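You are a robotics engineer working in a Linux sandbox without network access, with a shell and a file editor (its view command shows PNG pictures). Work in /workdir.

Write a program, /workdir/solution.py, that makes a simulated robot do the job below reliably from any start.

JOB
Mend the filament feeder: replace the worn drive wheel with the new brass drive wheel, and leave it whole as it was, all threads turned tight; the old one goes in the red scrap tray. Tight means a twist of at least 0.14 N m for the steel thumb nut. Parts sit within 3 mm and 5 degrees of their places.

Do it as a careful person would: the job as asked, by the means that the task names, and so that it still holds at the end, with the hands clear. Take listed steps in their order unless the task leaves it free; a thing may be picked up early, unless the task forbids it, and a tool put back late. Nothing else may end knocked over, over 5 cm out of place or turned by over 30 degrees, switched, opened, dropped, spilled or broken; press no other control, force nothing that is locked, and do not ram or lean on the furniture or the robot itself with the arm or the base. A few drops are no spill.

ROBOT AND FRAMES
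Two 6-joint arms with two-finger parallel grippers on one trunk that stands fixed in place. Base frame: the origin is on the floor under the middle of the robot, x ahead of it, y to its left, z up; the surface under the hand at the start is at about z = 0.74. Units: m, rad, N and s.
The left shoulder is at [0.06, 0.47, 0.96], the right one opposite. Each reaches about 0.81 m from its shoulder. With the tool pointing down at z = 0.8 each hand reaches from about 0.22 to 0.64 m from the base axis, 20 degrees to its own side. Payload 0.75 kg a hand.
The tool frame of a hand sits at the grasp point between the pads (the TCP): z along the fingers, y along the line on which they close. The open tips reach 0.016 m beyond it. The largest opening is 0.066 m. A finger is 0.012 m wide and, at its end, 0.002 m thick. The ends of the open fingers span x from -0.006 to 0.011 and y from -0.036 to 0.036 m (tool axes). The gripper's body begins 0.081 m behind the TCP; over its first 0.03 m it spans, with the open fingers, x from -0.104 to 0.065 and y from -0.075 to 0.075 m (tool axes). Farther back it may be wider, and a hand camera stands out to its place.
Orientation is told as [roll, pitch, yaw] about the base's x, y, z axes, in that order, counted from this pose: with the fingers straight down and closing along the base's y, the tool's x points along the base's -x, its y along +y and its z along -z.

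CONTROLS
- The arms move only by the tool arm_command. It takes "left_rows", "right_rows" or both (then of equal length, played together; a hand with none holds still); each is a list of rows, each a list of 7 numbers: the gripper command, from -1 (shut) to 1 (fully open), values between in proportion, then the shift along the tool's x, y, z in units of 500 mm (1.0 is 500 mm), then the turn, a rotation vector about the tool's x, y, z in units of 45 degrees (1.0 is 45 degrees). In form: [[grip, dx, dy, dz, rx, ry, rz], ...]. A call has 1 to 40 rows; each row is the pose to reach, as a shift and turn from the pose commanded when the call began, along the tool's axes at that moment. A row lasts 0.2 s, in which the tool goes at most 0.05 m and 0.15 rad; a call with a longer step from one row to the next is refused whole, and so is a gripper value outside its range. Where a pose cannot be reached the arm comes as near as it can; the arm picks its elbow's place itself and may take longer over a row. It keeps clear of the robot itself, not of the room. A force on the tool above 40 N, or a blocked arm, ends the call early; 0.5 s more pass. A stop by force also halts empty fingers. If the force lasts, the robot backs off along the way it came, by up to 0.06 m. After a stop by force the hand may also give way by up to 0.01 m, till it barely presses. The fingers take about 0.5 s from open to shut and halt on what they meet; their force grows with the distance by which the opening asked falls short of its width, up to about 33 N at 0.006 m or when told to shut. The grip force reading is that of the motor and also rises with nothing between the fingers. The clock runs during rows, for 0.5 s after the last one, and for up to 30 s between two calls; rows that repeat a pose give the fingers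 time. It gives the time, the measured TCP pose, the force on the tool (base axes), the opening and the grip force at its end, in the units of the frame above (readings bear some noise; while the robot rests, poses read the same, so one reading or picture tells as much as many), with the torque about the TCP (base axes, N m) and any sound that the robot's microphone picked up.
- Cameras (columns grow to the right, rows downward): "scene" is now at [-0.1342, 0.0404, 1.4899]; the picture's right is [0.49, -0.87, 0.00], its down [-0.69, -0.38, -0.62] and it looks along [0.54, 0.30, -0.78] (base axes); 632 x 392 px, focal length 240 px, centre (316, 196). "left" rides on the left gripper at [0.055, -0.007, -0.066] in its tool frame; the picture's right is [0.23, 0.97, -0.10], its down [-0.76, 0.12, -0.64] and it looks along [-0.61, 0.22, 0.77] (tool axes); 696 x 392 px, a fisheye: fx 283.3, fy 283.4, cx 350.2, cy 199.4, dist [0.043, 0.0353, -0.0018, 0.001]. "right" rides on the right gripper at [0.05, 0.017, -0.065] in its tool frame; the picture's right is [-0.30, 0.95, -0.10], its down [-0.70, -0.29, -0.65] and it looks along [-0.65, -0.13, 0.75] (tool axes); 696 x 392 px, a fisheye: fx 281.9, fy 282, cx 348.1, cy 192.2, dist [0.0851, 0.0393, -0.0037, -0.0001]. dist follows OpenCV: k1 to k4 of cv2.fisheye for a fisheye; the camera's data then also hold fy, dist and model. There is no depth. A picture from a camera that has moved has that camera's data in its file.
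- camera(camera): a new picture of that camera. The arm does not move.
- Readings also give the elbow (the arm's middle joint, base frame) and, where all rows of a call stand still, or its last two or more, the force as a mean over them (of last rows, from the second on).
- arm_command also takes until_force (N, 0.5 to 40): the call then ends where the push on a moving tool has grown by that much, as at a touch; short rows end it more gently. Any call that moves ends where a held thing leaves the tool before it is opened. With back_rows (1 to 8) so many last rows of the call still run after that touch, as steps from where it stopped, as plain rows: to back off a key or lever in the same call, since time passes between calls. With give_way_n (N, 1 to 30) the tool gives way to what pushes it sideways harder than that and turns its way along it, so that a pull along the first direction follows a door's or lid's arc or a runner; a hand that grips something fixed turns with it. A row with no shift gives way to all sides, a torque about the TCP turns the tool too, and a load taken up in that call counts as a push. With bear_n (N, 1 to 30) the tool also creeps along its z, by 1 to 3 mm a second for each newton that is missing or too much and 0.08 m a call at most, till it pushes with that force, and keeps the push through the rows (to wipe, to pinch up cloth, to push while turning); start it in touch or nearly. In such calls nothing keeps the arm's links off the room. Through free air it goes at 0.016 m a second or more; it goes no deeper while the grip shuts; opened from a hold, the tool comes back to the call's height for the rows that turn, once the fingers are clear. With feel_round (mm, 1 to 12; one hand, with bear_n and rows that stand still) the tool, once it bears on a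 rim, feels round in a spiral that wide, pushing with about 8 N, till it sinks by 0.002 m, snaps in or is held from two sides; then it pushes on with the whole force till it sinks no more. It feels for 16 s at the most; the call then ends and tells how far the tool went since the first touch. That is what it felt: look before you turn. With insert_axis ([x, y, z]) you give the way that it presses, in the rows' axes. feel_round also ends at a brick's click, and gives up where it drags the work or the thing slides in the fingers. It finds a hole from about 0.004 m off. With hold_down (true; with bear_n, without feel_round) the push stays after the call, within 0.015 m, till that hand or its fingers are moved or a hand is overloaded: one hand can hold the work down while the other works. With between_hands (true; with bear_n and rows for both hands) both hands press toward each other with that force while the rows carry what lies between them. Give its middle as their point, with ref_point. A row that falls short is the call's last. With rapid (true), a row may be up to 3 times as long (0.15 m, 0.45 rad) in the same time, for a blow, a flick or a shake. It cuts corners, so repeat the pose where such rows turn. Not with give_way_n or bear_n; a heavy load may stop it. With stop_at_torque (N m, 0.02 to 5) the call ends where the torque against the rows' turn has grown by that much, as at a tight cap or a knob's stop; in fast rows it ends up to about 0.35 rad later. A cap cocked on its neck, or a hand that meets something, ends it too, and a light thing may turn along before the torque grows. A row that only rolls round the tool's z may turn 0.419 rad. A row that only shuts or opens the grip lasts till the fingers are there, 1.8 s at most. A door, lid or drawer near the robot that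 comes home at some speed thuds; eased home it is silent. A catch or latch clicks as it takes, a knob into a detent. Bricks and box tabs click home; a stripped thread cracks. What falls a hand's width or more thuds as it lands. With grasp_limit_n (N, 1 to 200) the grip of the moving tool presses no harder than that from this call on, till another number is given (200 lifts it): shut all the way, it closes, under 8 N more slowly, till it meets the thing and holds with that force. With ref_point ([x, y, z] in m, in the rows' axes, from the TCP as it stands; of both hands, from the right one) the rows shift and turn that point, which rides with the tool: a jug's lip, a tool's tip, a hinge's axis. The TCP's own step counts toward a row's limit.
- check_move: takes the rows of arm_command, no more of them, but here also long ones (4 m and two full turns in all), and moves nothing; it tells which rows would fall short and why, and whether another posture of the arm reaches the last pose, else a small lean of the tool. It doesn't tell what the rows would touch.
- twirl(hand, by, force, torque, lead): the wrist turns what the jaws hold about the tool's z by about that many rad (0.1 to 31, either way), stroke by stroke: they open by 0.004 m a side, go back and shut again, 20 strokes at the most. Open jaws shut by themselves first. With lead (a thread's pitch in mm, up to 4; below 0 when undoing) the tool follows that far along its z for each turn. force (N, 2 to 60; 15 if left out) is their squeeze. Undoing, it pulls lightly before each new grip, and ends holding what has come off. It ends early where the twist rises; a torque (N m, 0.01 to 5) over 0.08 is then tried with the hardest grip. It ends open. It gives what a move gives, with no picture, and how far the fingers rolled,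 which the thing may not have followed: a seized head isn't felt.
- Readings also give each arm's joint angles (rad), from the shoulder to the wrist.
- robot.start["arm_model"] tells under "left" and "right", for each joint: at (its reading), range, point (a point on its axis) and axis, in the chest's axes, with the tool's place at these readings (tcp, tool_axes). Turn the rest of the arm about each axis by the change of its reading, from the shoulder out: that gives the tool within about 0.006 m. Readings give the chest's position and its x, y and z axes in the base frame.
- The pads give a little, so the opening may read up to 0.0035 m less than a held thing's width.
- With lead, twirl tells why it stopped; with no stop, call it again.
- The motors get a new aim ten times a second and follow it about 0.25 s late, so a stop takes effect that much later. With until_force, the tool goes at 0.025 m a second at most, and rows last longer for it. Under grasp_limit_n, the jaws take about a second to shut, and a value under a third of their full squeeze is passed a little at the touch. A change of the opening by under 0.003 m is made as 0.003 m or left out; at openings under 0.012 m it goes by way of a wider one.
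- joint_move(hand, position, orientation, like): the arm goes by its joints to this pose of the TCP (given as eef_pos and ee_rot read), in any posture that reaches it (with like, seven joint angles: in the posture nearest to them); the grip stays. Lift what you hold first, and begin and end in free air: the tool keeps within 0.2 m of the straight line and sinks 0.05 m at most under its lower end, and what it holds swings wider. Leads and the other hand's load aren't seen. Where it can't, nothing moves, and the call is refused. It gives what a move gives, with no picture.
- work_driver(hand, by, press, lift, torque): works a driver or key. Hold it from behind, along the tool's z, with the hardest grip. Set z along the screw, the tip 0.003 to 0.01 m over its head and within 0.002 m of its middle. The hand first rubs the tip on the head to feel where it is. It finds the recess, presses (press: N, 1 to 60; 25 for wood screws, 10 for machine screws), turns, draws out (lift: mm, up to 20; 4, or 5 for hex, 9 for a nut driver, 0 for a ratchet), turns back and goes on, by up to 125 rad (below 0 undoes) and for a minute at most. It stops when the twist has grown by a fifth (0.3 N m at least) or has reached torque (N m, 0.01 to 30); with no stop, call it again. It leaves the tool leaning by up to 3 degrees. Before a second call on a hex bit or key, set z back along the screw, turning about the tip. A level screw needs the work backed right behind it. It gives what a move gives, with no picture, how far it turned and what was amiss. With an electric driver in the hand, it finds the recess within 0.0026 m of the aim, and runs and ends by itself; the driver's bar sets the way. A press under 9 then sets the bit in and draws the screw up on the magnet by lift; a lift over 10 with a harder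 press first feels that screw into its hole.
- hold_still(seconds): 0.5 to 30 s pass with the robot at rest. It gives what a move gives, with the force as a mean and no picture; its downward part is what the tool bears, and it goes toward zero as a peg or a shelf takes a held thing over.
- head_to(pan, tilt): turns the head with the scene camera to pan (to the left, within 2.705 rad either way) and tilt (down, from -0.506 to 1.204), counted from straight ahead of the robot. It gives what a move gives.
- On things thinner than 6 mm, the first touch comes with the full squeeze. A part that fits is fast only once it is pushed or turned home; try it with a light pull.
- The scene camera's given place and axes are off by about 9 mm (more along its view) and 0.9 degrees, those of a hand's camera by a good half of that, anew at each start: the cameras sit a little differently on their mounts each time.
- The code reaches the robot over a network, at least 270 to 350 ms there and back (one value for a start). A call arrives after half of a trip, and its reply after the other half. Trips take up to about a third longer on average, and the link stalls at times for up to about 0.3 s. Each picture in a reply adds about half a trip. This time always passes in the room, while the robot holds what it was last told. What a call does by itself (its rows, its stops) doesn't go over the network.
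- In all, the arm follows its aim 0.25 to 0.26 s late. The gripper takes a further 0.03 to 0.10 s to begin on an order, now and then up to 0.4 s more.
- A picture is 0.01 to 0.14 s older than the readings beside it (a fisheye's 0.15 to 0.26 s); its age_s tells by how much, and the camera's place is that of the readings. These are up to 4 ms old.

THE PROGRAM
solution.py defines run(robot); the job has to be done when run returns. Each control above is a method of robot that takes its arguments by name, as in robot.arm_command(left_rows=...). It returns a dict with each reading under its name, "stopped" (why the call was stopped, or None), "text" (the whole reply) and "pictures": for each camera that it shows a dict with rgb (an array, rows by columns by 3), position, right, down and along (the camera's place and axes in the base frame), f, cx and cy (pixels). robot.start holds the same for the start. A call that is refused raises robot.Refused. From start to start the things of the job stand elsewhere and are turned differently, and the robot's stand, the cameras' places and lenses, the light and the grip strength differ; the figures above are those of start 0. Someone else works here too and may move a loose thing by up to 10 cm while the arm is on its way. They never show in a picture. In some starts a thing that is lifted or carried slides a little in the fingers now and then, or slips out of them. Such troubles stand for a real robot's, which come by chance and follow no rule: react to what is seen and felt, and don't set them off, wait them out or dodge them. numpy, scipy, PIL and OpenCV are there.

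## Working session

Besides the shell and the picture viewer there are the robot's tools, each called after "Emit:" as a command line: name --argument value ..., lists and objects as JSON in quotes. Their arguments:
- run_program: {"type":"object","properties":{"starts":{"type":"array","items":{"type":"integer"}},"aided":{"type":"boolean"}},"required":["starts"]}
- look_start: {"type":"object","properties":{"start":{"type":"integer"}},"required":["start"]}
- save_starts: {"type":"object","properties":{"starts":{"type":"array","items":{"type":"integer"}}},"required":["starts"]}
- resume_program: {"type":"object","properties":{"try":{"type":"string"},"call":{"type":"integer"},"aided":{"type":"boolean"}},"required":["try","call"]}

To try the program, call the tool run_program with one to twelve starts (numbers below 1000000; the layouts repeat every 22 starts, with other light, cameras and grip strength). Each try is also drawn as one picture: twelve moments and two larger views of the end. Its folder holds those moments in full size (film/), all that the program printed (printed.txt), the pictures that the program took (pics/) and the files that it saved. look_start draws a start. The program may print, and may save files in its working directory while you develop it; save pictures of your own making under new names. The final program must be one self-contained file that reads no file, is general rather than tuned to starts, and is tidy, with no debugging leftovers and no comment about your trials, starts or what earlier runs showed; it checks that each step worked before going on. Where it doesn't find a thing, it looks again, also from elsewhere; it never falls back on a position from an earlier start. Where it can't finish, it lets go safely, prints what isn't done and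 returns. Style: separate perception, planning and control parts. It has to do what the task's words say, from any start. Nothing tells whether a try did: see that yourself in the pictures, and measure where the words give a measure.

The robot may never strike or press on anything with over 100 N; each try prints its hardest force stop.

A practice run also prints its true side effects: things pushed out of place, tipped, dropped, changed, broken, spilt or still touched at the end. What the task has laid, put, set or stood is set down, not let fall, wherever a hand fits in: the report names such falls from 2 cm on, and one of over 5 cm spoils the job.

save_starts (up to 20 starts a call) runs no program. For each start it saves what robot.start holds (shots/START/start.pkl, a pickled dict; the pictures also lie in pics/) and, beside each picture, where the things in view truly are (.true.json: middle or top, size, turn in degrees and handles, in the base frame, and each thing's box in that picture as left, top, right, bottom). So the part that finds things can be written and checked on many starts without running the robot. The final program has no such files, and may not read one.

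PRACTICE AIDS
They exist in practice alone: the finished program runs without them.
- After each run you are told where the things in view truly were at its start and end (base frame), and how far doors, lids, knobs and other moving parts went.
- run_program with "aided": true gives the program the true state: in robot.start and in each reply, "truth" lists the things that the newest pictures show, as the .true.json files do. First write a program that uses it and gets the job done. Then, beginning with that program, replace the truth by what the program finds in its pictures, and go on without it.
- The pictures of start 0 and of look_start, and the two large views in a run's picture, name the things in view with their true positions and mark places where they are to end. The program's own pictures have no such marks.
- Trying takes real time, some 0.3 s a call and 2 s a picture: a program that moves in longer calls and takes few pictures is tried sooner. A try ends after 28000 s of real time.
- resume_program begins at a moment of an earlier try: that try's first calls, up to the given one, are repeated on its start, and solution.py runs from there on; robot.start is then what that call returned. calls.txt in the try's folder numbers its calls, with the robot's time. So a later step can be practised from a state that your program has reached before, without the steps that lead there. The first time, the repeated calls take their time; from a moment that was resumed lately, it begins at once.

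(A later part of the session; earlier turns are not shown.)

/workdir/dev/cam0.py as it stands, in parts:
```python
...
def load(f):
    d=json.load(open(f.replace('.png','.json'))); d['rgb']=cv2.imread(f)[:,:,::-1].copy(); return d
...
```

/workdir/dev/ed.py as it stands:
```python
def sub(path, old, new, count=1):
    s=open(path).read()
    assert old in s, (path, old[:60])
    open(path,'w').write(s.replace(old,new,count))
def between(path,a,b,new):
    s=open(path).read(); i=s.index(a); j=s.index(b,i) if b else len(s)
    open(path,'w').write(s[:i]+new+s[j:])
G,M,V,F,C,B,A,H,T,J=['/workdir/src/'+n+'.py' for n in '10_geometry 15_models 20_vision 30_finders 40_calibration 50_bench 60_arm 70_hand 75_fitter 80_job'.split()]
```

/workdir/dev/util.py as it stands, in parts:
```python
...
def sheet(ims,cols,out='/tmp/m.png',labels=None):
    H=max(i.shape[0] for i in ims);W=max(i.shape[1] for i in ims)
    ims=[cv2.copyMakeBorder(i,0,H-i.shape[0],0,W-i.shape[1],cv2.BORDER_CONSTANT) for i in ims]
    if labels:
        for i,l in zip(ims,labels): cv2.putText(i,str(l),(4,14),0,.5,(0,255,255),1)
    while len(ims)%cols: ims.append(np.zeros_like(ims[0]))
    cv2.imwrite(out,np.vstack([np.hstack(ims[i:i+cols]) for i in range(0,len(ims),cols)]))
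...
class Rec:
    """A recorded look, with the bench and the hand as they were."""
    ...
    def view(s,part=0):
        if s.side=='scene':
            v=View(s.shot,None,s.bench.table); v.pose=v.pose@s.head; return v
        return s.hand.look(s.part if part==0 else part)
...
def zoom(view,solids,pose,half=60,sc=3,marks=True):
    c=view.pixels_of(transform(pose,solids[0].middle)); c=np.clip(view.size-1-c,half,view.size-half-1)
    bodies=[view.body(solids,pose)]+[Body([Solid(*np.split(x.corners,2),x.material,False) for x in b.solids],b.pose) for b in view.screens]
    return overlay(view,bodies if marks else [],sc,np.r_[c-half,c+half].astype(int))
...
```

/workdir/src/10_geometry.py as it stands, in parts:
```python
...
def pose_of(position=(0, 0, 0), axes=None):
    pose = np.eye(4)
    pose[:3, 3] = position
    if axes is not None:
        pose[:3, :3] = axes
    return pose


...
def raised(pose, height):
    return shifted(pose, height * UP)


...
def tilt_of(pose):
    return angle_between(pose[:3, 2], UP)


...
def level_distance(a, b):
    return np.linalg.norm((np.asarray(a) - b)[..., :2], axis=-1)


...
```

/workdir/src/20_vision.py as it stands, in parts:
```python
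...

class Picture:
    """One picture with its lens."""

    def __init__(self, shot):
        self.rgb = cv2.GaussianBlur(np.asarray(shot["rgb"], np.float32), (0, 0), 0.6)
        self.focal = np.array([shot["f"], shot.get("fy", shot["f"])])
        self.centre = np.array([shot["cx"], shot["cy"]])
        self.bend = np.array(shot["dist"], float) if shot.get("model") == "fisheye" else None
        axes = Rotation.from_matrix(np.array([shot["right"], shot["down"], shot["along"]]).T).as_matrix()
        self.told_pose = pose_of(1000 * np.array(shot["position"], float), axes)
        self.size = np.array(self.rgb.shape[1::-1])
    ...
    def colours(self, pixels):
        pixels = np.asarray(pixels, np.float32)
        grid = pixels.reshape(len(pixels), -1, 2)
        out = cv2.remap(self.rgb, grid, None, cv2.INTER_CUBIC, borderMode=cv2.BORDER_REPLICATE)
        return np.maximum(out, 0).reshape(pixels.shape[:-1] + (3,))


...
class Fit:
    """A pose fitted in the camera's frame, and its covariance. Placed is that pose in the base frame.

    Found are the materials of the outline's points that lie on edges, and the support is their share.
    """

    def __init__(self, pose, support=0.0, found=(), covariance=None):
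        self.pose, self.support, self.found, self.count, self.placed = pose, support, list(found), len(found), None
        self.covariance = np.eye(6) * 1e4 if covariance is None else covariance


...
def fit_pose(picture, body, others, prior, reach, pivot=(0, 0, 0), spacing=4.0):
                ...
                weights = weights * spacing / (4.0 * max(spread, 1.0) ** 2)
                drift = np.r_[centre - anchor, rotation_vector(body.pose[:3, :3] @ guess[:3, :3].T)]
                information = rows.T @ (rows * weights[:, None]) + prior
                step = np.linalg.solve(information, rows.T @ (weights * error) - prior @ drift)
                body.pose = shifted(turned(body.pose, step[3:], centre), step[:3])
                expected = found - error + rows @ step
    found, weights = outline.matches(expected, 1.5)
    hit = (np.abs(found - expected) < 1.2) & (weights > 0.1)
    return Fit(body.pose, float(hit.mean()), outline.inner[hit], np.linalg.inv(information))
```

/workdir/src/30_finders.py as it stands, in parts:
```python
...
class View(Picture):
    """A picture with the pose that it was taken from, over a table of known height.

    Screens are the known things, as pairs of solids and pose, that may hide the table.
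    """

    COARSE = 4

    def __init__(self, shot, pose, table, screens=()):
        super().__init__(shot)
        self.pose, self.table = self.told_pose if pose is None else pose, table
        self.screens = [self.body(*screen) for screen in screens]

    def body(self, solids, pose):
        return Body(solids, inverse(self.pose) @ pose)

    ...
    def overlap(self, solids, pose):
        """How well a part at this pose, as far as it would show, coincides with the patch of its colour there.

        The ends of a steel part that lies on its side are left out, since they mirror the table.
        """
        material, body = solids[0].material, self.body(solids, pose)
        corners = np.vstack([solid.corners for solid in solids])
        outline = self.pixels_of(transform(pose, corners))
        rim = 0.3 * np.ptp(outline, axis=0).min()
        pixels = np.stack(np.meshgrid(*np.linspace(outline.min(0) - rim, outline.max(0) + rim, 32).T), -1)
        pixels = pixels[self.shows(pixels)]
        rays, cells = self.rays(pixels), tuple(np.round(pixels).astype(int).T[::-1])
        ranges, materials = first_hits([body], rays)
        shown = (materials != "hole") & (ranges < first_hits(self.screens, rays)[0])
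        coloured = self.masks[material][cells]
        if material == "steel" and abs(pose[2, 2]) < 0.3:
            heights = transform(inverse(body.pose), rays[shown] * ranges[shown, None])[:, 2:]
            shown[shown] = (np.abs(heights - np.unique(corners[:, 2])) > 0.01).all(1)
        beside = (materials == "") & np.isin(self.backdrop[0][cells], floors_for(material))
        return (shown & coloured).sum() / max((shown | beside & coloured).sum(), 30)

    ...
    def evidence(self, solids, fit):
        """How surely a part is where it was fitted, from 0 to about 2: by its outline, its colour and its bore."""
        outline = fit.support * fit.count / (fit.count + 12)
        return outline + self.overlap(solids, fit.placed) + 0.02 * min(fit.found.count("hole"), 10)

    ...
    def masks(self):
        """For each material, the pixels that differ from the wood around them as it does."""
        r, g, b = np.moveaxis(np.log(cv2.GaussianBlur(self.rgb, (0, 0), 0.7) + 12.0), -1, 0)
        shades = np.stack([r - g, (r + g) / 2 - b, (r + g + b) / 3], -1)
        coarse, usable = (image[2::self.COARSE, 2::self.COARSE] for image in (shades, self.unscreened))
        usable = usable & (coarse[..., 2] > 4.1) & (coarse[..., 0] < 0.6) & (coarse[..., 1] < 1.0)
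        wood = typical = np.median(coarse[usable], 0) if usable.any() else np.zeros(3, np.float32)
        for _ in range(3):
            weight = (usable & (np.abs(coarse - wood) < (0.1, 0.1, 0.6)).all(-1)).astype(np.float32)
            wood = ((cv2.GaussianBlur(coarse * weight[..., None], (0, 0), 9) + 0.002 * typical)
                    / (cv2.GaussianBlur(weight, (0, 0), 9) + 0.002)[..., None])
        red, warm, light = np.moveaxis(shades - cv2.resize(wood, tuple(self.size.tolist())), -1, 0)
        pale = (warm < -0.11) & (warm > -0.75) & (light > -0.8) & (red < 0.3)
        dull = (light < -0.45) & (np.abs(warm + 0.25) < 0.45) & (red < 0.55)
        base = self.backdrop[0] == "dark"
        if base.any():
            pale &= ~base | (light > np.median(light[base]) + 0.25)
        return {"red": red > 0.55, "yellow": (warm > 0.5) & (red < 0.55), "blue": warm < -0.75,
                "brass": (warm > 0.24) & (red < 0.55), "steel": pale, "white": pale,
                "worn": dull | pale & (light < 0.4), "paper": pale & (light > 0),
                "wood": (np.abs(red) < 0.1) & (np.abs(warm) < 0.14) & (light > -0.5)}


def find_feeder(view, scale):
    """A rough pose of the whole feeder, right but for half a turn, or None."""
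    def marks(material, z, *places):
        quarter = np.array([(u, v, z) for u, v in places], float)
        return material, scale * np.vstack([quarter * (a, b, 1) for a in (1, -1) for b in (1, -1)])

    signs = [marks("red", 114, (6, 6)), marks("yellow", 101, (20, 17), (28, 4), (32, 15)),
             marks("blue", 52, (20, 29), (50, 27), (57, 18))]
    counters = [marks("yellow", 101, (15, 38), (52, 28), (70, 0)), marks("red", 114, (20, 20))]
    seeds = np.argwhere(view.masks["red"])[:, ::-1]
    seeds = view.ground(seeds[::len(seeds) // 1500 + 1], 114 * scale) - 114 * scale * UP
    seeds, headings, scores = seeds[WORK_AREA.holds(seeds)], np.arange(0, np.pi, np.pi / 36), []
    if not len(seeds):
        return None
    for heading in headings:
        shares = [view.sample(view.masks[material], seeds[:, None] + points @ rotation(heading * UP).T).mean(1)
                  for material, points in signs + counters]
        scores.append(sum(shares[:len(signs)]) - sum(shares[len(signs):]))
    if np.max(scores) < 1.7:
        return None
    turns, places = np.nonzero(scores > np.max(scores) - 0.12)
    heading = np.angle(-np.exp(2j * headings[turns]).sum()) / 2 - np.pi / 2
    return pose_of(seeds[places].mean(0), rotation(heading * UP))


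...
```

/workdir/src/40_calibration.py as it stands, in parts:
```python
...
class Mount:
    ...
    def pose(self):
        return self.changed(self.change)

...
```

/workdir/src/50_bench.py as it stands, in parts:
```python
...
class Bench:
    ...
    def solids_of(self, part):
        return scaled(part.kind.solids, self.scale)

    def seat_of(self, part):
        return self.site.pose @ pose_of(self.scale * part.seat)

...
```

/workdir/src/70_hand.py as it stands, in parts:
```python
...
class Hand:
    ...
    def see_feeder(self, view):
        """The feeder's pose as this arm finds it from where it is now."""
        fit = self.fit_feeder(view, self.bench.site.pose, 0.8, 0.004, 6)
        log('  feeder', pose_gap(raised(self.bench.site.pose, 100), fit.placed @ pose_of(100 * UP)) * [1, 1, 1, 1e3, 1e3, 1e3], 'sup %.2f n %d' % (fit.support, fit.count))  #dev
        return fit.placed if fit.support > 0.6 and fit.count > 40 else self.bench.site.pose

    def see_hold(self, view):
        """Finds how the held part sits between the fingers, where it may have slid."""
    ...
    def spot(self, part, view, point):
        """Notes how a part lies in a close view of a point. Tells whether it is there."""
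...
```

View /tmp/m.png

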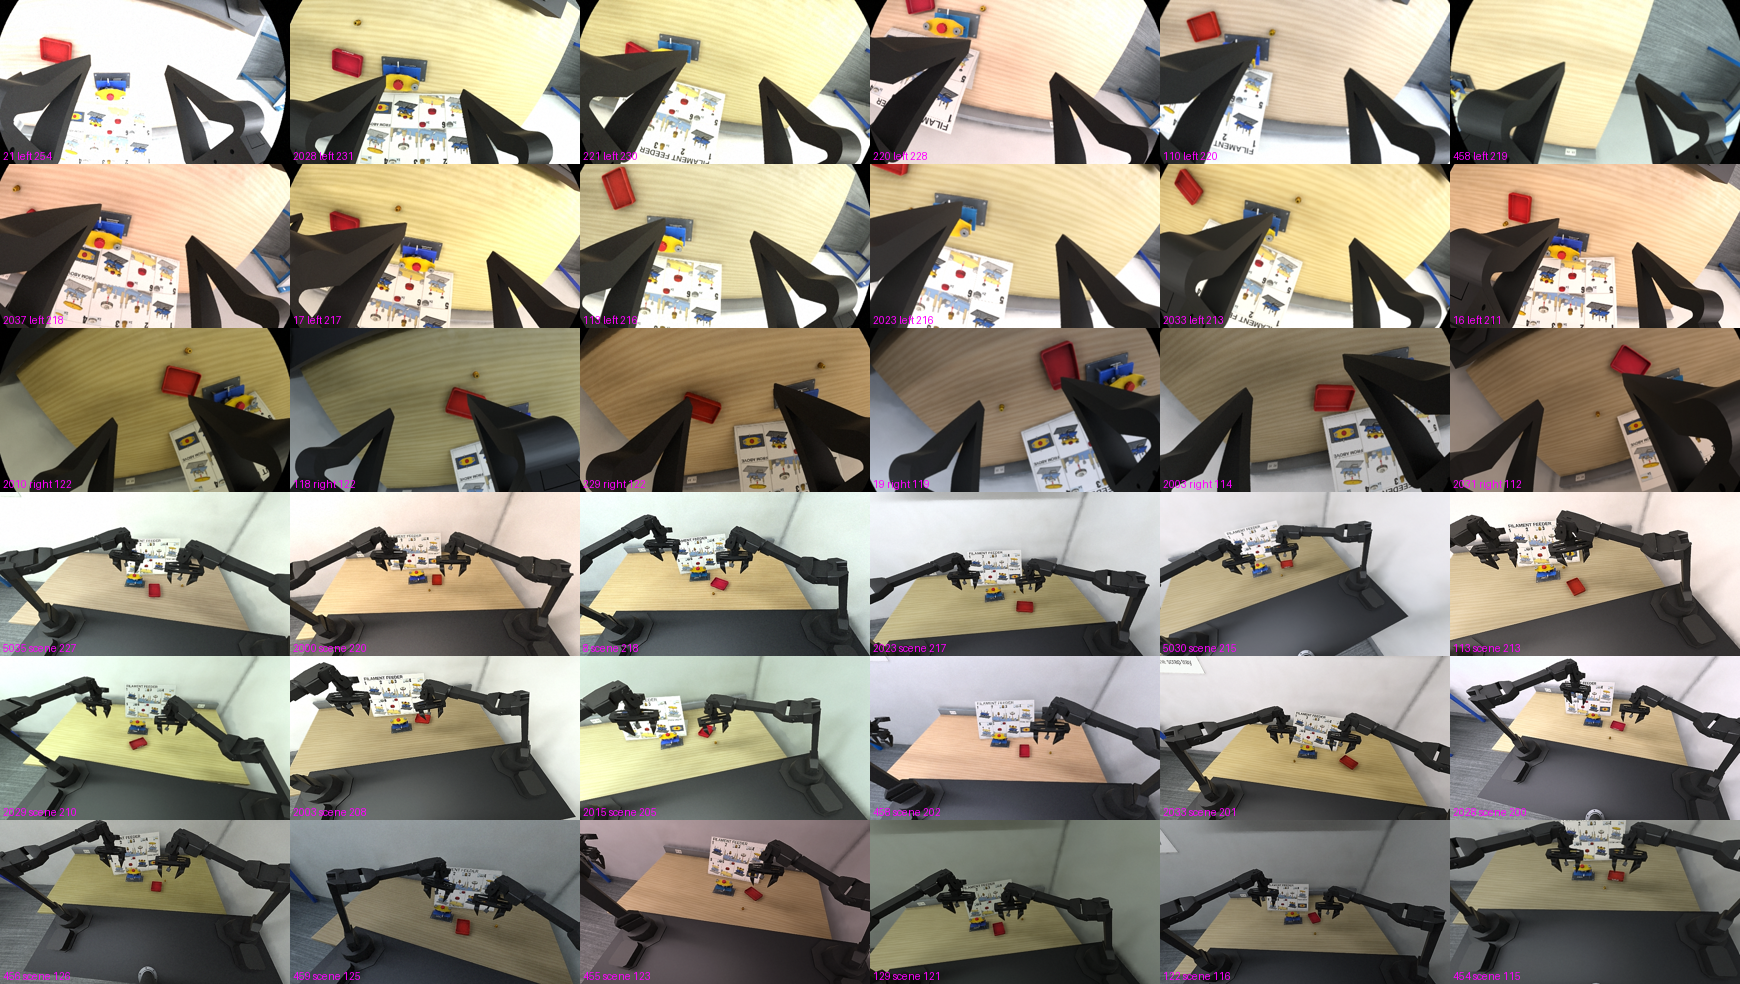

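```bash
cd /workdir && cat dev/all.py dev/util.py | head -120; python - <<'EOF'
import cv2,numpy as np,glob
for f in ['runs/036_start21/pics/000_left.png','runs/036_start21/pics/056_left.png','runs/036_start21/pics/033_left.png','shots/2028/pics/000_left.png','shots/221/pics/000_left.png','shots/220/pics/000_left.png']:
    im=cv2.GaussianBlur(cv2.imread(f)[...,::-1].astype(np.float32),(0,0),1.0)[:130,200:500].reshape(-1,3)
    print(f, np.percentile(im,99,axis=0))
    for lo in range(130,256,12):
        m=(im[:,2]>=lo)&(im[:,2]<lo+12)&(im[:,0]>=im[:,2]-3)
        if m.sum()>100: print('   ',m.sum(),np.median(im[m],0).round())
EOF
```

```text
import glob as _g
for _f in sorted(_g.glob('/workdir/src/[0-9]*.py'))+['/workdir/dev/util.py']: exec(compile(open(_f).read(),_f,'exec'))
import json,pickle,glob,sys,os
from scipy.optimize import least_squares
np.set_printoptions(suppress=True,linewidth=200,precision=2)
def loadshot(f):
    d=json.load(open(f.replace('.png','.json'))); d['rgb']=cv2.imread(f)[:,:,::-1].copy(); return d
def readpose(r,h): return pose_of(1000*np.array(r[h+'_eef_pos']),Rotation.from_euler('xyz',r[h+'_ee_rot']).as_matrix()@np.diag([-1.,1,-1]))
def overlay(pic,bodies,sc=3,crop=None,gamma=0.8,flip=True):
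    im=np.clip(pic.rgb,0,255)[:,:,::-1]; im=(255*(im/255)**gamma).astype(np.uint8)
    im=cv2.resize(im,None,fx=sc,fy=sc,interpolation=cv2.INTER_CUBIC)
    for b in bodies:
        if not any(s.traced for s in b.solids): continue
        o=Outline(pic,b,[x for x in bodies if x is not b],3.0)
        if not len(o): continue
        o.search(4); f,w=o.matches(np.zeros(len(o)),1.5)
        for p,ok in zip(o.pixels,(np.abs(f)<1.2)&(w>.1)):
            cv2.circle(im,tuple(int(round(v*16)) for v in (p+.5)*sc-.5),16,(0,255,0) if ok else (255,0,255),-1,cv2.LINE_AA,4)
    if flip: im=im[::-1,::-1]
    if crop is not None: im=im[int(crop[1]*sc):int(crop[3]*sc),int(crop[0]*sc):int(crop[2]*sc)]
    return np.ascontiguousarray(im)
def sheet(ims,cols,out='/tmp/m.png',labels=None):
    H=max(i.shape[0] for i in ims);W=max(i.shape[1] for i in ims)
    ims=[cv2.copyMakeBorder(i,0,H-i.shape[0],0,W-i.shape[1],cv2.BORDER_CONSTANT) for i in ims]
    if labels:
        for i,l in zip(ims,labels): cv2.putText(i,str(l),(4,14),0,.5,(0,255,255),1)
    while len(ims)%cols: ims.append(np.zeros_like(ims[0]))
    cv2.imwrite(out,np.vstack([np.hstack(ims[i:i+cols]) for i in range(0,len(ims),cols)]))
def src_points(solids,source):
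    out=np.zeros((len(source),3))
    for k in np.unique(source[:,0]).astype(int):
        m=source[:,0]==k; c=solids[k].corners; a=c[source[m,1].astype(int)]; b=c[source[m,2].astype(int)]
        out[m]=a+source[m,3:4]*(b-a)
    return out
def loadviews(f):
    out=[]
    with open(f,'rb') as h:
        while True:
            try: d=pickle.load(h)
            except Exception: break
            d['shot']['rgb']=cv2.imdecode(np.frombuffer(d['shot']['rgb'],np.uint8),1); out.append(d)
    return out
def at(S,u,z): return [Solid(*np.split(s.corners+(u,0,z),2),s.material,s.traced) for s in S]
def full(): return FRAME+at(COVER.solids[:1],0,93)+at(KNOB.solids,0,102)+[cylinder(17.3,(76,86),'white',traced=False),cylinder(9,(54,93),'worn',traced=False)]+at(NUT.solids,48,101.3)+at(NUT.solids,-48,101.3)
TR={int(k):v for k,v in json.load(open('/workdir/dev/truth.json')).items()}
def sno(f): return int(f.split('_start')[1].split('/')[0])
CALLS=[0]
def log(*a):
    if VERBOSE: print(*a)
VERBOSE=True
def took(*a): pass
def looked(*a): pass
class Rec:
    """A recorded look, with the bench and the hand as they were."""
    def __init__(s,f):
        d=pickle.load(open(f,'rb')); s.__dict__.update(d); s.f=f
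        s.shot['rgb']=cv2.imdecode(np.frombuffer(s.shot['rgb'],np.uint8),1)
        b=s.bench=Bench()
        for p,v in zip(b.parts,s.parts): p.place,p.pose,p.rise=v
        if s.site: b.site=Site(s.site[0]); b.site.scale=s.site[1]
        if s.tray: b.tray=Tray(*s.tray)
        if s.leaflet: b.leaflet=([Solid(*np.split(s.leaflet[0],2),'paper',False)],s.leaflet[1])
        s.part=None if s.without is None else b.parts[s.without]
        if s.side!='scene':
            h=s.hand=Hand.__new__(Hand); h.bench=b; h.side=s.side; h.held=None if s.held is None else b.parts[s.held]; h.hold=s.hold
            h.arm=type('A',(),dict(pose=s.tool,gap=s.gap,joints=s.joints))(); h.mount=type('M',(),dict(pose=s.mount))()
            h.robot=type('R',(),dict(camera=staticmethod(lambda camera:{'pictures':{s.side:s.shot}})))()
    def view(s,part=0):
        if s.side=='scene':
            v=View(s.shot,None,s.bench.table); v.pose=v.pose@s.head; return v
        return s.hand.look(s.part if part==0 else part)
    def true(s,part):
        w=part.kind.name.split()
        return [(transform(s.bench.site.pose,transform(inverse(s.W),1000*np.array(t['centre']))),t['tilt']) for t in s.truth or [] if w[0] in t['name'] and w[-1] in t['name']]
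def rec(run,start,n): return Rec(glob.glob('/workdir/runs/%03d_start%d/v%03d.pk'%(run,start,n))[0])
def zoom(view,solids,pose,half=60,sc=3,marks=True):
    c=view.pixels_of(transform(pose,solids[0].middle)); c=np.clip(view.size-1-c,half,view.size-half-1)
    bodies=[view.body(solids,pose)]+[Body([Solid(*np.split(x.corners,2),x.material,False) for x in b.solids],b.pose) for b in view.screens]
    return overlay(view,bodies if marks else [],sc,np.r_[c-half,c+half].astype(int))
def traced(*a): pass
def trace(run,start):
    out=[]
    with open('/workdir/runs/%03d_start%d/trace.pks'%(run,start),'rb') as h:
        while True:
            try: out.append(pickle.load(h))
            except Exception: return out
def xy(series,xr,yr,size=(330,240)):
    im=np.full((size[1],size[0],3),40,np.uint8)
    def P(x,y): return int((x-xr[0])/(xr[1]-xr[0])*size[0]),int((yr[1]-y)/(yr[1]-yr[0])*size[1])
    for g in range(-100,101,10):
        cv2.line(im,P(g,yr[0]),P(g,yr[1]),(70,70,70) if g else (130,130,130)); cv2.line(im,P(xr[0],g),P(xr[1],g),(70,70,70) if g else (130,130,130))
    for (x,y),c in zip(series,[(0,0,255),(0,255,0),(255,160,0),(255,255,255)]):
        for i in range(len(x)):
            cv2.circle(im,P(x[i],y[i]),2,c,-1)
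            if i: cv2.line(im,P(x[i-1],y[i-1]),P(x[i],y[i]),c)
    return im
def cand(*a): pass
def offline_job(start,bench=None):
    st=pickle.load(open('/workdir/shots/%d/start.pkl'%start,'rb'))
    job=Job(type('R',(),dict(start=st))())
    if bench:
        job.bench=bench
        for h in job.hands: h.bench=bench
    job.fitter=Fitter(job.hands[0]); return job
runs/036_start21/pics/000_left.png [254.93004 254.92917 254.92548]
    196 [171. 148. 136.]
    170 [185. 161. 148.]
    109 [202. 176. 160.]
    106 [238. 215. 197.]
    158 [248. 227. 209.]
    191 [252. 237. 221.]
    239 [254. 247. 233.]
    438 [254. 253. 246.]
    33749 [254. 254. 254.]
runs/036_start21/pics/056_left.png [254.9167  254.8876  254.80319]
    112 [165. 149. 136.]
    112 [183. 164. 148.]
    137 [201. 178. 161.]
    242 [218. 192. 173.]
    562 [234. 204. 184.]
    833 [249. 217. 197.]
    2067 [254. 232. 209.]
    3682 [254. 244. 220.]
    4915 [254. 253. 233.]
    5727 [254. 254. 245.]
    10564 [254. 254. 254.]
runs/036_start21/pics/033_left.png [254.9271 254.9281 254.9333]
    319 [254. 244. 220.]
    579 [254. 253. 233.]
    1136 [254. 254. 245.]
    36959 [254. 254. 254.]
shots/2028/pics/000_left.png [254.92975 254.61829 205.22357]
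    237 [227. 213. 152.]
    5088 [235. 221. 161.]
    11704 [243. 231. 173.]
    13692 [250. 241. 184.]
    7388 [254. 250. 194.]
    802 [255. 254. 204.]
shots/221/pics/000_left.png [254.90523 254.70345 207.0159 ]
    387 [210. 195. 138.]
    745 [227. 213. 149.]
    4416 [241. 229. 162.]
    9993 [249. 238. 173.]
    11897 [254. 247. 184.]
    6567 [254. 253. 195.]
    1345 [254. 254. 205.]
shots/220/pics/000_left.png [254.9725  254.59103 237.33107]
    241 [177. 151. 136.]
    430 [208. 170. 148.]
    592 [229. 186. 160.]
    911 [246. 201. 173.]
    4921 [254. 216. 186.]
    8691 [254. 227. 196.]
    8024 [254. 237. 208.]
    6789 [254. 246. 219.]
    2840 [255. 253. 231.]
    312 [255. 255. 241.]
```

```bash
cd /workdir && cat > dev/glare.py <<'EOF'
# evidence in recorded close views, overexposed so that the wood's blue channel is LEVEL*255
exec(open('dev/all.py').read())
from multiprocessing import Pool
VERBOSE=False
_C=[]
def cand(kind,guess=None,fit=None,col=None,exp=None):
    if fit is not None: _C.append((col,round(np.degrees(tilt_of(guess))),exp))
def burn(r,level):
    if level:
        v=r.view(); g=level*255/np.median(v.rgb[v.unscreened][:,2]); rs=np.random.RandomState(0)
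        r.shot['rgb']=np.clip(np.clip(r.shot['rgb']*g,0,255)+rs.randn(*r.shot['rgb'].shape)*2,0,255).astype(np.uint8)
def one(a):
    f,level=a; cv2.setNumThreads(1)
    d=pickle.load(open(f,'rb'))
    if d['side']=='scene' or d['without'] is None: return
    r=Rec(f); p=r.part; k=r.bench.scale; S=r.bench.solids_of(p)
    if r.held is not None:
        if r.held!=r.without: return
        h0=r.hand.hold; r.hand.see_hold(r.view()); ref=r.hand.hold; r.hand.hold=h0
        burn(r,level); r.hand.see_hold(r.view())
        return 'held '+p.kind.name,float(r.hand.hold is not h0)*2,np.linalg.norm((r.hand.hold-ref)[:2,3]),f
    if p.place=='loose' and np.linalg.norm(p.pose[:3,3]-r.tool[:3,3])<75:
        P=p.pose
        if not r.hand.spot(p,r.view(),P[:3,3]): return
        ref=p.pose; p.pose=P; burn(r,level); _C.clear()
        ok=r.hand.spot(p,r.view(),P[:3,3])
        return 'loose '+p.kind.name,max(c[0] for c in _C),(level_distance(p.pose[:3,3],ref[:3,3])+30*(abs(tilt_of(ref)-tilt_of(p.pose))>.3)) if ok else np.nan,f
    if p.place=='feeder' and level_distance(r.bench.seat_of(p)[:3,3],r.tool[:3,3])<25:
        out=[]
        for l in (0,level):
            burn(r,l); v=r.view(); seat=r.hand.see_feeder(v)@pose_of(k*p.seat)
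            fits=[v.fit(S,raised(seat,z),(.4,.4,3.),.01,8) for z in (p.rise,0,5,10)]
            fit=max(fits,key=lambda x:v.evidence(S,x)+.1*(x is fits[0])); out.append((v.evidence(S,fit),fit.placed[2,3]-seat[2,3]))
        if out[0][0]>1: return 'seat '+p.kind.name,out[1][0],abs(out[1][1]-out[0][1]),f
if __name__=='__main__':
    fs=sorted(sum((glob.glob(a) for a in sys.argv[2:]),[]))
    for level in map(float,sys.argv[1].split(',')):
        with Pool() as P: R=[x for x in P.map(one,[(f,level) for f in fs]) if x]
        pickle.dump(R,open('/tmp/glare%.2f.pk'%level,'wb')); print('LEVEL',level)
        for n in sorted({x[0] for x in R}):
            e=np.array([x[1:3] for x in R if x[0]==n]); th=1.0 if n[0]=='s' else 1.3
            print('  %-26s n %3d  e min %.2f med %.2f  fail %2d  err med %.1f max %.1f  >2: %d'%(n,len(e),e[:,0].min(),np.median(e[:,0]),(e[:,0]<=th).sum(),np.median(np.r_[e[~np.isnan(e[:,1]),1],0]),np.nanmax(np.r_[e[:,1],0]),(e[:,1]>2).sum()))
EOF
nproc; time OMP_NUM_THREADS=1 OPENBLAS_NUM_THREADS=1 python dev/glare.py 0.8,0.95,1.2 'runs/035_start44*/v*.pk' 'runs/035_start45[01]/v*.pk'
```

```text
2
LEVEL 0.8
  held brass drive wheel     n  10  e min 2.00 med 2.00  fail  0  err med 0.0 max 0.2  >2: 0
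  held cover                 n  13  e min 2.00 med 2.00  fail  0  err med 0.1 max 0.5  >2: 0
  held red hand wheel        n  14  e min 2.00 med 2.00  fail  0  err med 0.0 max 0.3  >2: 0
  held thumb nut             n  30  e min 0.00 med 2.00  fail  2  err med 0.0 max 0.3  >2: 0
  held white gear            n  15  e min 2.00 med 2.00  fail  0  err med 0.1 max 0.2  >2: 0
  held worn drive wheel      n  13  e min 0.00 med 2.00  fail  1  err med 0.0 max 3.4  >2: 1
  loose brass drive wheel    n  10  e min 1.70 med 2.03  fail  0  err med 0.0 max 0.1  >2: 0
  loose cover                n   7  e min 2.11 med 2.16  fail  0  err med 0.4 max 0.7  >2: 0
  loose red hand wheel       n   8  e min 1.77 med 1.85  fail  0  err med 0.0 max 0.0  >2: 0
  loose thumb nut            n  15  e min 1.54 med 1.76  fail  0  err med 0.0 max 0.1  >2: 0
  loose white gear           n   7  e min 1.93 med 1.99  fail  0  err med 0.1 max 0.3  >2: 0
  loose worn drive wheel     n  14  e min 1.12 med 1.98  fail  1  err med 0.0 max 0.1  >2: 0
  seat brass drive wheel     n   7  e min 1.32 med 1.47  fail  0  err med 0.3 max 1.6  >2: 0
  seat cover                 n  14  e min 1.79 med 1.86  fail  0  err med 0.1 max 1.1  >2: 0
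  seat red hand wheel        n  21  e min 1.70 med 1.73  fail  0  err med 0.0 max 0.5  >2: 0
  seat thumb nut             n  58  e min 1.34 med 1.63  fail  0  err med 0.1 max 0.6  >2: 0
  seat white gear            n  14  e min 1.62 med 1.68  fail  0  err med 0.9 max 1.0  >2: 0
  seat worn drive wheel      n   7  e min 1.47 med 1.65  fail  0  err med 0.2 max 0.5  >2: 0
LEVEL 0.95
  held brass drive wheel     n  10  e min 2.00 med 2.00  fail  0  err med 0.1 max 0.3  >2: 0
  held cover                 n  13  e min 2.00 med 2.00  fail  0  err med 0.2 max 0.6  >2: 0
  held red hand wheel        n  14  e min 2.00 med 2.00  fail  0  err med 0.1 max 0.5  >2: 0
  held thumb nut             n  30  e min 0.00 med 0.00  fail 23  err med 0.2 max 0.6  >2: 0
  held white gear            n  15  e min 0.00 med 0.00  fail 15  err med 0.4 max 1.7  >2: 0
  held worn drive wheel      n  13  e min 0.00 med 2.00  fail  1  err med 0.1 max 6.5  >2: 2
  loose brass drive wheel    n  10  e min 1.61 med 1.70  fail  0  err med 0.0 max 0.2  >2: 0
  loose cover                n   7  e min 2.12 med 2.14  fail  0  err med 0.5 max 0.6  >2: 0
  loose red hand wheel       n   8  e min 1.76 med 1.85  fail  0  err med 0.0 max 0.1  >2: 0
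  loose thumb nut            n  15  e min 0.12 med 1.03  fail 13  err med 0.0 max 0.1  >2: 0
  loose white gear           n   7  e min 0.98 med 1.03  fail  7  err med 0.0 max 0.0  >2: 0
  loose worn drive wheel     n  14  e min 1.12 med 1.71  fail  3  err med 0.0 max 0.1  >2: 0
  seat brass drive wheel     n   7  e min 1.24 med 1.53  fail  0  err med 0.6 max 2.0  >2: 1
  seat cover                 n  14  e min 1.77 med 1.85  fail  0  err med 0.1 max 0.5  >2: 0
  seat red hand wheel        n  21  e min 1.67 med 1.73  fail  0  err med 0.1 max 0.6  >2: 0
  seat thumb nut             n  58  e min 0.66 med 1.35  fail 21  err med 0.2 max 1.2  >2: 0
  seat white gear            n  14  e min 0.94 med 1.30  fail  2  err med 1.8 max 2.4  >2: 4
  seat worn drive wheel      n   7  e min 1.20 med 1.48  fail  0  err med 0.6 max 0.8  >2: 0
LEVEL 1.2
  held brass drive wheel     n  10  e min 2.00 med 2.00  fail  0  err med 0.1 max 0.4  >2: 0
  held cover                 n  13  e min 2.00 med 2.00  fail  0  err med 0.4 max 0.6  >2: 0
  held red hand wheel        n  14  e min 2.00 med 2.00  fail  0  err med 0.1 max 0.5  >2: 0
  held thumb nut             n  30  e min 0.00 med 0.00  fail 30  err med 0.3 max 1.1  >2: 0
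  held white gear            n  15  e min 0.00 med 0.00  fail 15  err med 0.4 max 1.7  >2: 0
  held worn drive wheel      n  13  e min 0.00 med 2.00  fail  5  err med 0.2 max 6.7  >2: 2
  loose brass drive wheel    n  10  e min 1.74 med 1.84  fail  0  err med 0.1 max 0.3  >2: 0
  loose cover                n   7  e min 2.06 med 2.11  fail  0  err med 0.6 max 0.8  >2: 0
  loose red hand wheel       n   8  e min 1.74 med 1.82  fail  0  err med 0.1 max 0.1  >2: 0
  loose thumb nut            n  15  e min 0.12 med 0.83  fail 15  err med 0.0 max 0.0  >2: 0
  loose white gear           n   7  e min 0.74 med 0.93  fail  7  err med 0.0 max 0.0  >2: 0
  loose worn drive wheel     n  14  e min 1.11 med 1.30  fail  7  err med 0.0 max 0.1  >2: 0
  seat brass drive wheel     n   7  e min 1.38 med 1.51  fail  0  err med 0.6 max 2.8  >2: 2
  seat cover                 n  14  e min 1.71 med 1.85  fail  0  err med 0.1 max 2.5  >2: 1
  seat red hand wheel        n  21  e min 1.61 med 1.67  fail  0  err med 0.2 max 1.0  >2: 0
  seat thumb nut             n  58  e min 0.51 med 0.67  fail 58  err med 0.4 max 1.7  >2: 0
  seat white gear            n  14  e min 0.72 med 0.80  fail 14  err med 1.7 max 3.4  >2: 7
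  seat worn drive wheel      n   7  e min 0.99 med 1.12  fail  1  err med 0.6 max 0.9  >2: 0
real	3m27.255s
user	6m39.752s
sys	0m6.056s
```

```bash
cd /workdir && cat > dev/glareshow.py <<'EOF'
src=open('dev/glare.py').read().split("if __name__")[0]; exec(src)
R=pickle.load(open('/tmp/glare1.20.pk','rb')); ims=[]; labels=[]
for n in sys.argv[1:]:
    v=[x for x in R if x[0].startswith(n)]
    for x in v[::max(1,len(v)//4)][:4]:
        for level in (0,0.95,1.2):
            r=Rec(x[3]); burn(r,level); p=r.part; S=r.bench.solids_of(p)
            pose=r.tool@r.hold if r.held is not None else p.pose if p.place=='loose' else r.bench.seat_of(p)
            ims.append(zoom(r.view(),S,pose,70,1,False)); labels.append('')
sheet(ims,12)
EOF
python dev/glareshow.py "loose thumb" "loose white" "loose worn" "seat white" "seat brass" "held thumb" "held white"
```

```text
(no output)
```

View /tmp/m.png

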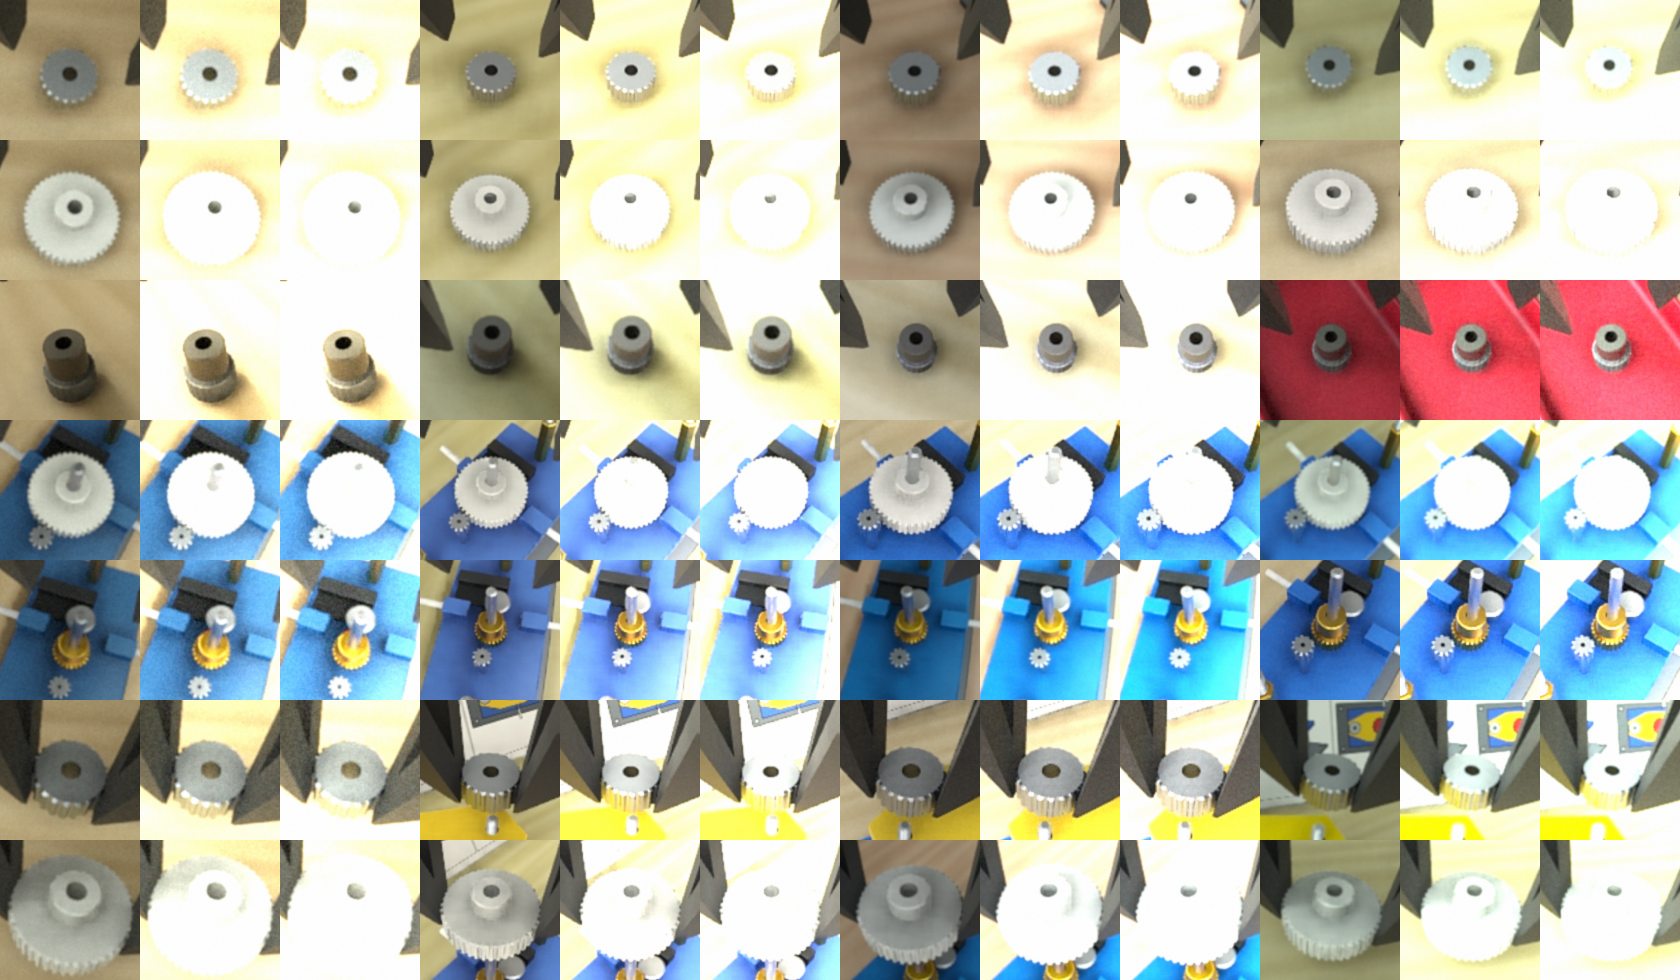

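```bash
cd /workdir && cp -r src /tmp/src_v2 && python - <<'EOF'
exec(open('dev/ed.py').read())
sub(V, '''class Picture:
    """One picture with its lens."""
''', '''BURNT, PALE = 243.0, ("steel", "knurl", "white")


class Picture:
    """One picture with its lens."""
''')
sub(V, '''    return Fit(body.pose, float(hit.mean()), outline.inner[hit], np.linalg.inv(information))''',
'''    blank = np.isin(outline.inner, PALE) & (picture.colours(outline.pixels).mean(1) > BURNT)
    return Fit(body.pose, hit.sum() / max((hit | ~blank).sum(), 1), outline.inner[hit], np.linalg.inv(information))''')
sub(V, '''    Found are the materials of the outline's points that lie on edges, and the support is their share.
''','''    Found are the materials of the outline's points that lie on edges, and the support is their share.
    A pale outline does not count where the picture is burnt out.
''')
sub(F, '''        return (shown & coloured).sum() / max((shown | beside & coloured).sum(), 30)''',
'''        agreeing = coloured | self.masks["glare"][cells] & (material in PALE)
        return (shown & agreeing).sum() / max((shown | beside & coloured).sum(), 30)''')
sub(F, '''        """For each material, the pixels that differ from the wood around them as it does."""
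''','''        """For each material, the pixels that differ from the wood around them as it does.

        Where the wood is burnt out, its usual shade stands in for it. Glare may be wood or a pale part.
        """
''')
sub(F, '''        red, warm, light = np.moveaxis(shades - cv2.resize(wood, tuple(self.size.tolist())), -1, 0)
''','''        wood = cv2.resize(wood, tuple(self.size.tolist()))
        washed = (wood[..., 2] > 5.5) & (wood[..., 1] < 0.16)
        wood[washed], burnt = self.BRIGHT_WOOD, washed & (self.rgb[..., 1] > BURNT)
        red, warm, light = np.moveaxis(shades - wood, -1, 0)
''')
sub(F, '''    COARSE = 4
''','''    COARSE, BRIGHT_WOOD = 4, (0.05, 0.2, 5.75)
''')
between(F,'''        return {"red": red > 0.55''','''

def find_feeder''','''        pale, glare = pale & ~burnt, pale & burnt
        return {"red": red > 0.55, "yellow": (warm > 0.5) & (red < 0.55), "blue": warm < -0.75,
                "brass": (warm > 0.24) & (red < 0.55), "steel": pale, "white": pale, "glare": glare,
                "worn": dull | pale & (light < 0.4), "paper": pale & (light > 0),
                "wood": (np.abs(red) < 0.1) & (np.abs(warm) < 0.14) & (light > -0.5) | glare}
''')
EOF
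sed -i "s/out\[1\]\[0\],abs(out\[1\]\[1\]-out\[0\]\[1\]),f/out[1][0],abs(out[1][1]-out[0][1]*(out[0][1]>3)),f/" dev/glare.py
time OMP_NUM_THREADS=1 OPENBLAS_NUM_THREADS=1 python dev/glare.py 0.88,0.97,1.2 'runs/035_start44*/v*.pk' 'runs/035_start45[01]/v*.pk'
```

```text
LEVEL 0.88
  held brass drive wheel     n  10  e min 2.00 med 2.00  fail  0  err med 0.0 max 0.3  >2: 0
  held cover                 n  13  e min 2.00 med 2.00  fail  0  err med 0.2 max 0.5  >2: 0
  held red hand wheel        n  14  e min 2.00 med 2.00  fail  0  err med 0.0 max 0.5  >2: 0
  held thumb nut             n  30  e min 0.00 med 2.00  fail 10  err med 0.1 max 0.5  >2: 0
  held white gear            n  15  e min 0.00 med 2.00  fail  2  err med 0.2 max 0.7  >2: 0
  held worn drive wheel      n  13  e min 2.00 med 2.00  fail  0  err med 0.0 max 6.5  >2: 1
  loose brass drive wheel    n  10  e min 1.64 med 1.96  fail  0  err med 0.0 max 0.2  >2: 0
  loose cover                n   7  e min 2.13 med 2.16  fail  0  err med 0.4 max 0.5  >2: 0
  loose red hand wheel       n   8  e min 1.77 med 1.85  fail  0  err med 0.0 max 0.1  >2: 0
  loose thumb nut            n  15  e min 0.83 med 1.71  fail  5  err med 0.0 max 0.1  >2: 0
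  loose white gear           n   7  e min 1.61 med 1.89  fail  0  err med 0.2 max 0.3  >2: 0
  loose worn drive wheel     n  14  e min 1.59 med 1.98  fail  0  err med 0.0 max 0.2  >2: 0
  seat brass drive wheel     n   7  e min 1.22 med 1.50  fail  0  err med 2.0 max 3.6  >2: 4
  seat cover                 n  14  e min 1.78 med 1.86  fail  0  err med 0.1 max 0.3  >2: 0
  seat red hand wheel        n  21  e min 1.70 med 1.73  fail  0  err med 0.4 max 2.1  >2: 1
  seat thumb nut             n  58  e min 0.86 med 1.61  fail  7  err med 0.2 max 1.5  >2: 0
  seat white gear            n  14  e min 1.58 med 1.70  fail  0  err med 1.7 max 2.7  >2: 6
  seat worn drive wheel      n   7  e min 1.59 med 1.67  fail  0  err med 1.4 max 1.7  >2: 0
LEVEL 0.97
  held brass drive wheel     n  10  e min 2.00 med 2.00  fail  0  err med 0.1 max 0.8  >2: 0
  held cover                 n  13  e min 2.00 med 2.00  fail  0  err med 0.3 max 0.6  >2: 0
  held red hand wheel        n  14  e min 2.00 med 2.00  fail  0  err med 0.0 max 0.5  >2: 0
  held thumb nut             n  30  e min 0.00 med 0.00  fail 21  err med 0.2 max 2.4  >2: 1
  held white gear            n  15  e min 2.00 med 2.00  fail  0  err med 0.2 max 0.4  >2: 0
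  held worn drive wheel      n  13  e min 2.00 med 2.00  fail  0  err med 0.1 max 6.4  >2: 1
  loose brass drive wheel    n  10  e min 1.82 med 1.98  fail  0  err med 0.0 max 0.2  >2: 0
  loose cover                n   7  e min 2.10 med 2.14  fail  0  err med 0.5 max 0.6  >2: 0
  loose red hand wheel       n   8  e min 1.76 med 1.84  fail  0  err med 0.0 max 0.1  >2: 0
  loose thumb nut            n  15  e min 0.88 med 1.52  fail  7  err med 0.1 max 0.1  >2: 0
  loose white gear           n   7  e min 1.87 med 1.99  fail  0  err med 0.2 max 0.5  >2: 0
  loose worn drive wheel     n  14  e min 1.54 med 1.88  fail  0  err med 0.0 max 0.2  >2: 0
  seat brass drive wheel     n   7  e min 1.25 med 1.48  fail  0  err med 2.2 max 3.3  >2: 5
  seat cover                 n  14  e min 1.75 med 1.85  fail  0  err med 0.1 max 0.4  >2: 0
  seat red hand wheel        n  21  e min 1.67 med 1.70  fail  0  err med 0.5 max 2.1  >2: 1
  seat thumb nut             n  58  e min 0.85 med 1.60  fail  8  err med 0.3 max 1.4  >2: 0
  seat white gear            n  14  e min 1.50 med 1.71  fail  0  err med 2.2 max 3.1  >2: 11
  seat worn drive wheel      n   7  e min 1.48 med 1.64  fail  0  err med 1.6 max 1.8  >2: 0
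LEVEL 1.2
  held brass drive wheel     n  10  e min 2.00 med 2.00  fail  0  err med 0.1 max 0.4  >2: 0
  held cover                 n  13  e min 2.00 med 2.00  fail  0  err med 0.4 max 0.6  >2: 0
  held red hand wheel        n  14  e min 2.00 med 2.00  fail  0  err med 0.1 max 0.5  >2: 0
  held thumb nut             n  30  e min 0.00 med 2.00  fail 11  err med 0.2 max 0.6  >2: 0
  held white gear            n  15  e min 2.00 med 2.00  fail  0  err med 0.3 max 1.2  >2: 0
  held worn drive wheel      n  13  e min 2.00 med 2.00  fail  0  err med 0.1 max 7.9  >2: 2
  loose brass drive wheel    n  10  e min 1.93 med 2.03  fail  0  err med 0.1 max 0.3  >2: 0
  loose cover                n   7  e min 2.01 med 2.12  fail  0  err med 0.6 max 0.8  >2: 0
  loose red hand wheel       n   8  e min 1.73 med 1.80  fail  0  err med 0.1 max 0.1  >2: 0
  loose thumb nut            n  15  e min 1.07 med 1.68  fail  1  err med 0.1 max 0.2  >2: 0
  loose white gear           n   7  e min 1.92 med 1.99  fail  0  err med 0.3 max 0.6  >2: 0
  loose worn drive wheel     n  14  e min 1.21 med 1.85  fail  1  err med 0.0 max 0.3  >2: 0
  seat brass drive wheel     n   7  e min 1.32 med 1.43  fail  0  err med 2.2 max 5.0  >2: 4
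  seat cover                 n  14  e min 1.70 med 1.84  fail  0  err med 0.1 max 2.5  >2: 1
  seat red hand wheel        n  21  e min 1.57 med 1.64  fail  0  err med 0.6 max 2.1  >2: 1
  seat thumb nut             n  58  e min 1.25 med 1.55  fail  0  err med 0.4 max 3.6  >2: 1
  seat white gear            n  14  e min 1.34 med 1.70  fail  0  err med 3.2 max 4.0  >2: 12
  seat worn drive wheel      n   7  e min 1.24 med 1.54  fail  0  err med 1.6 max 2.6  >2: 3
real	2m57.488s
user	5m45.586s
sys	0m3.470s
```

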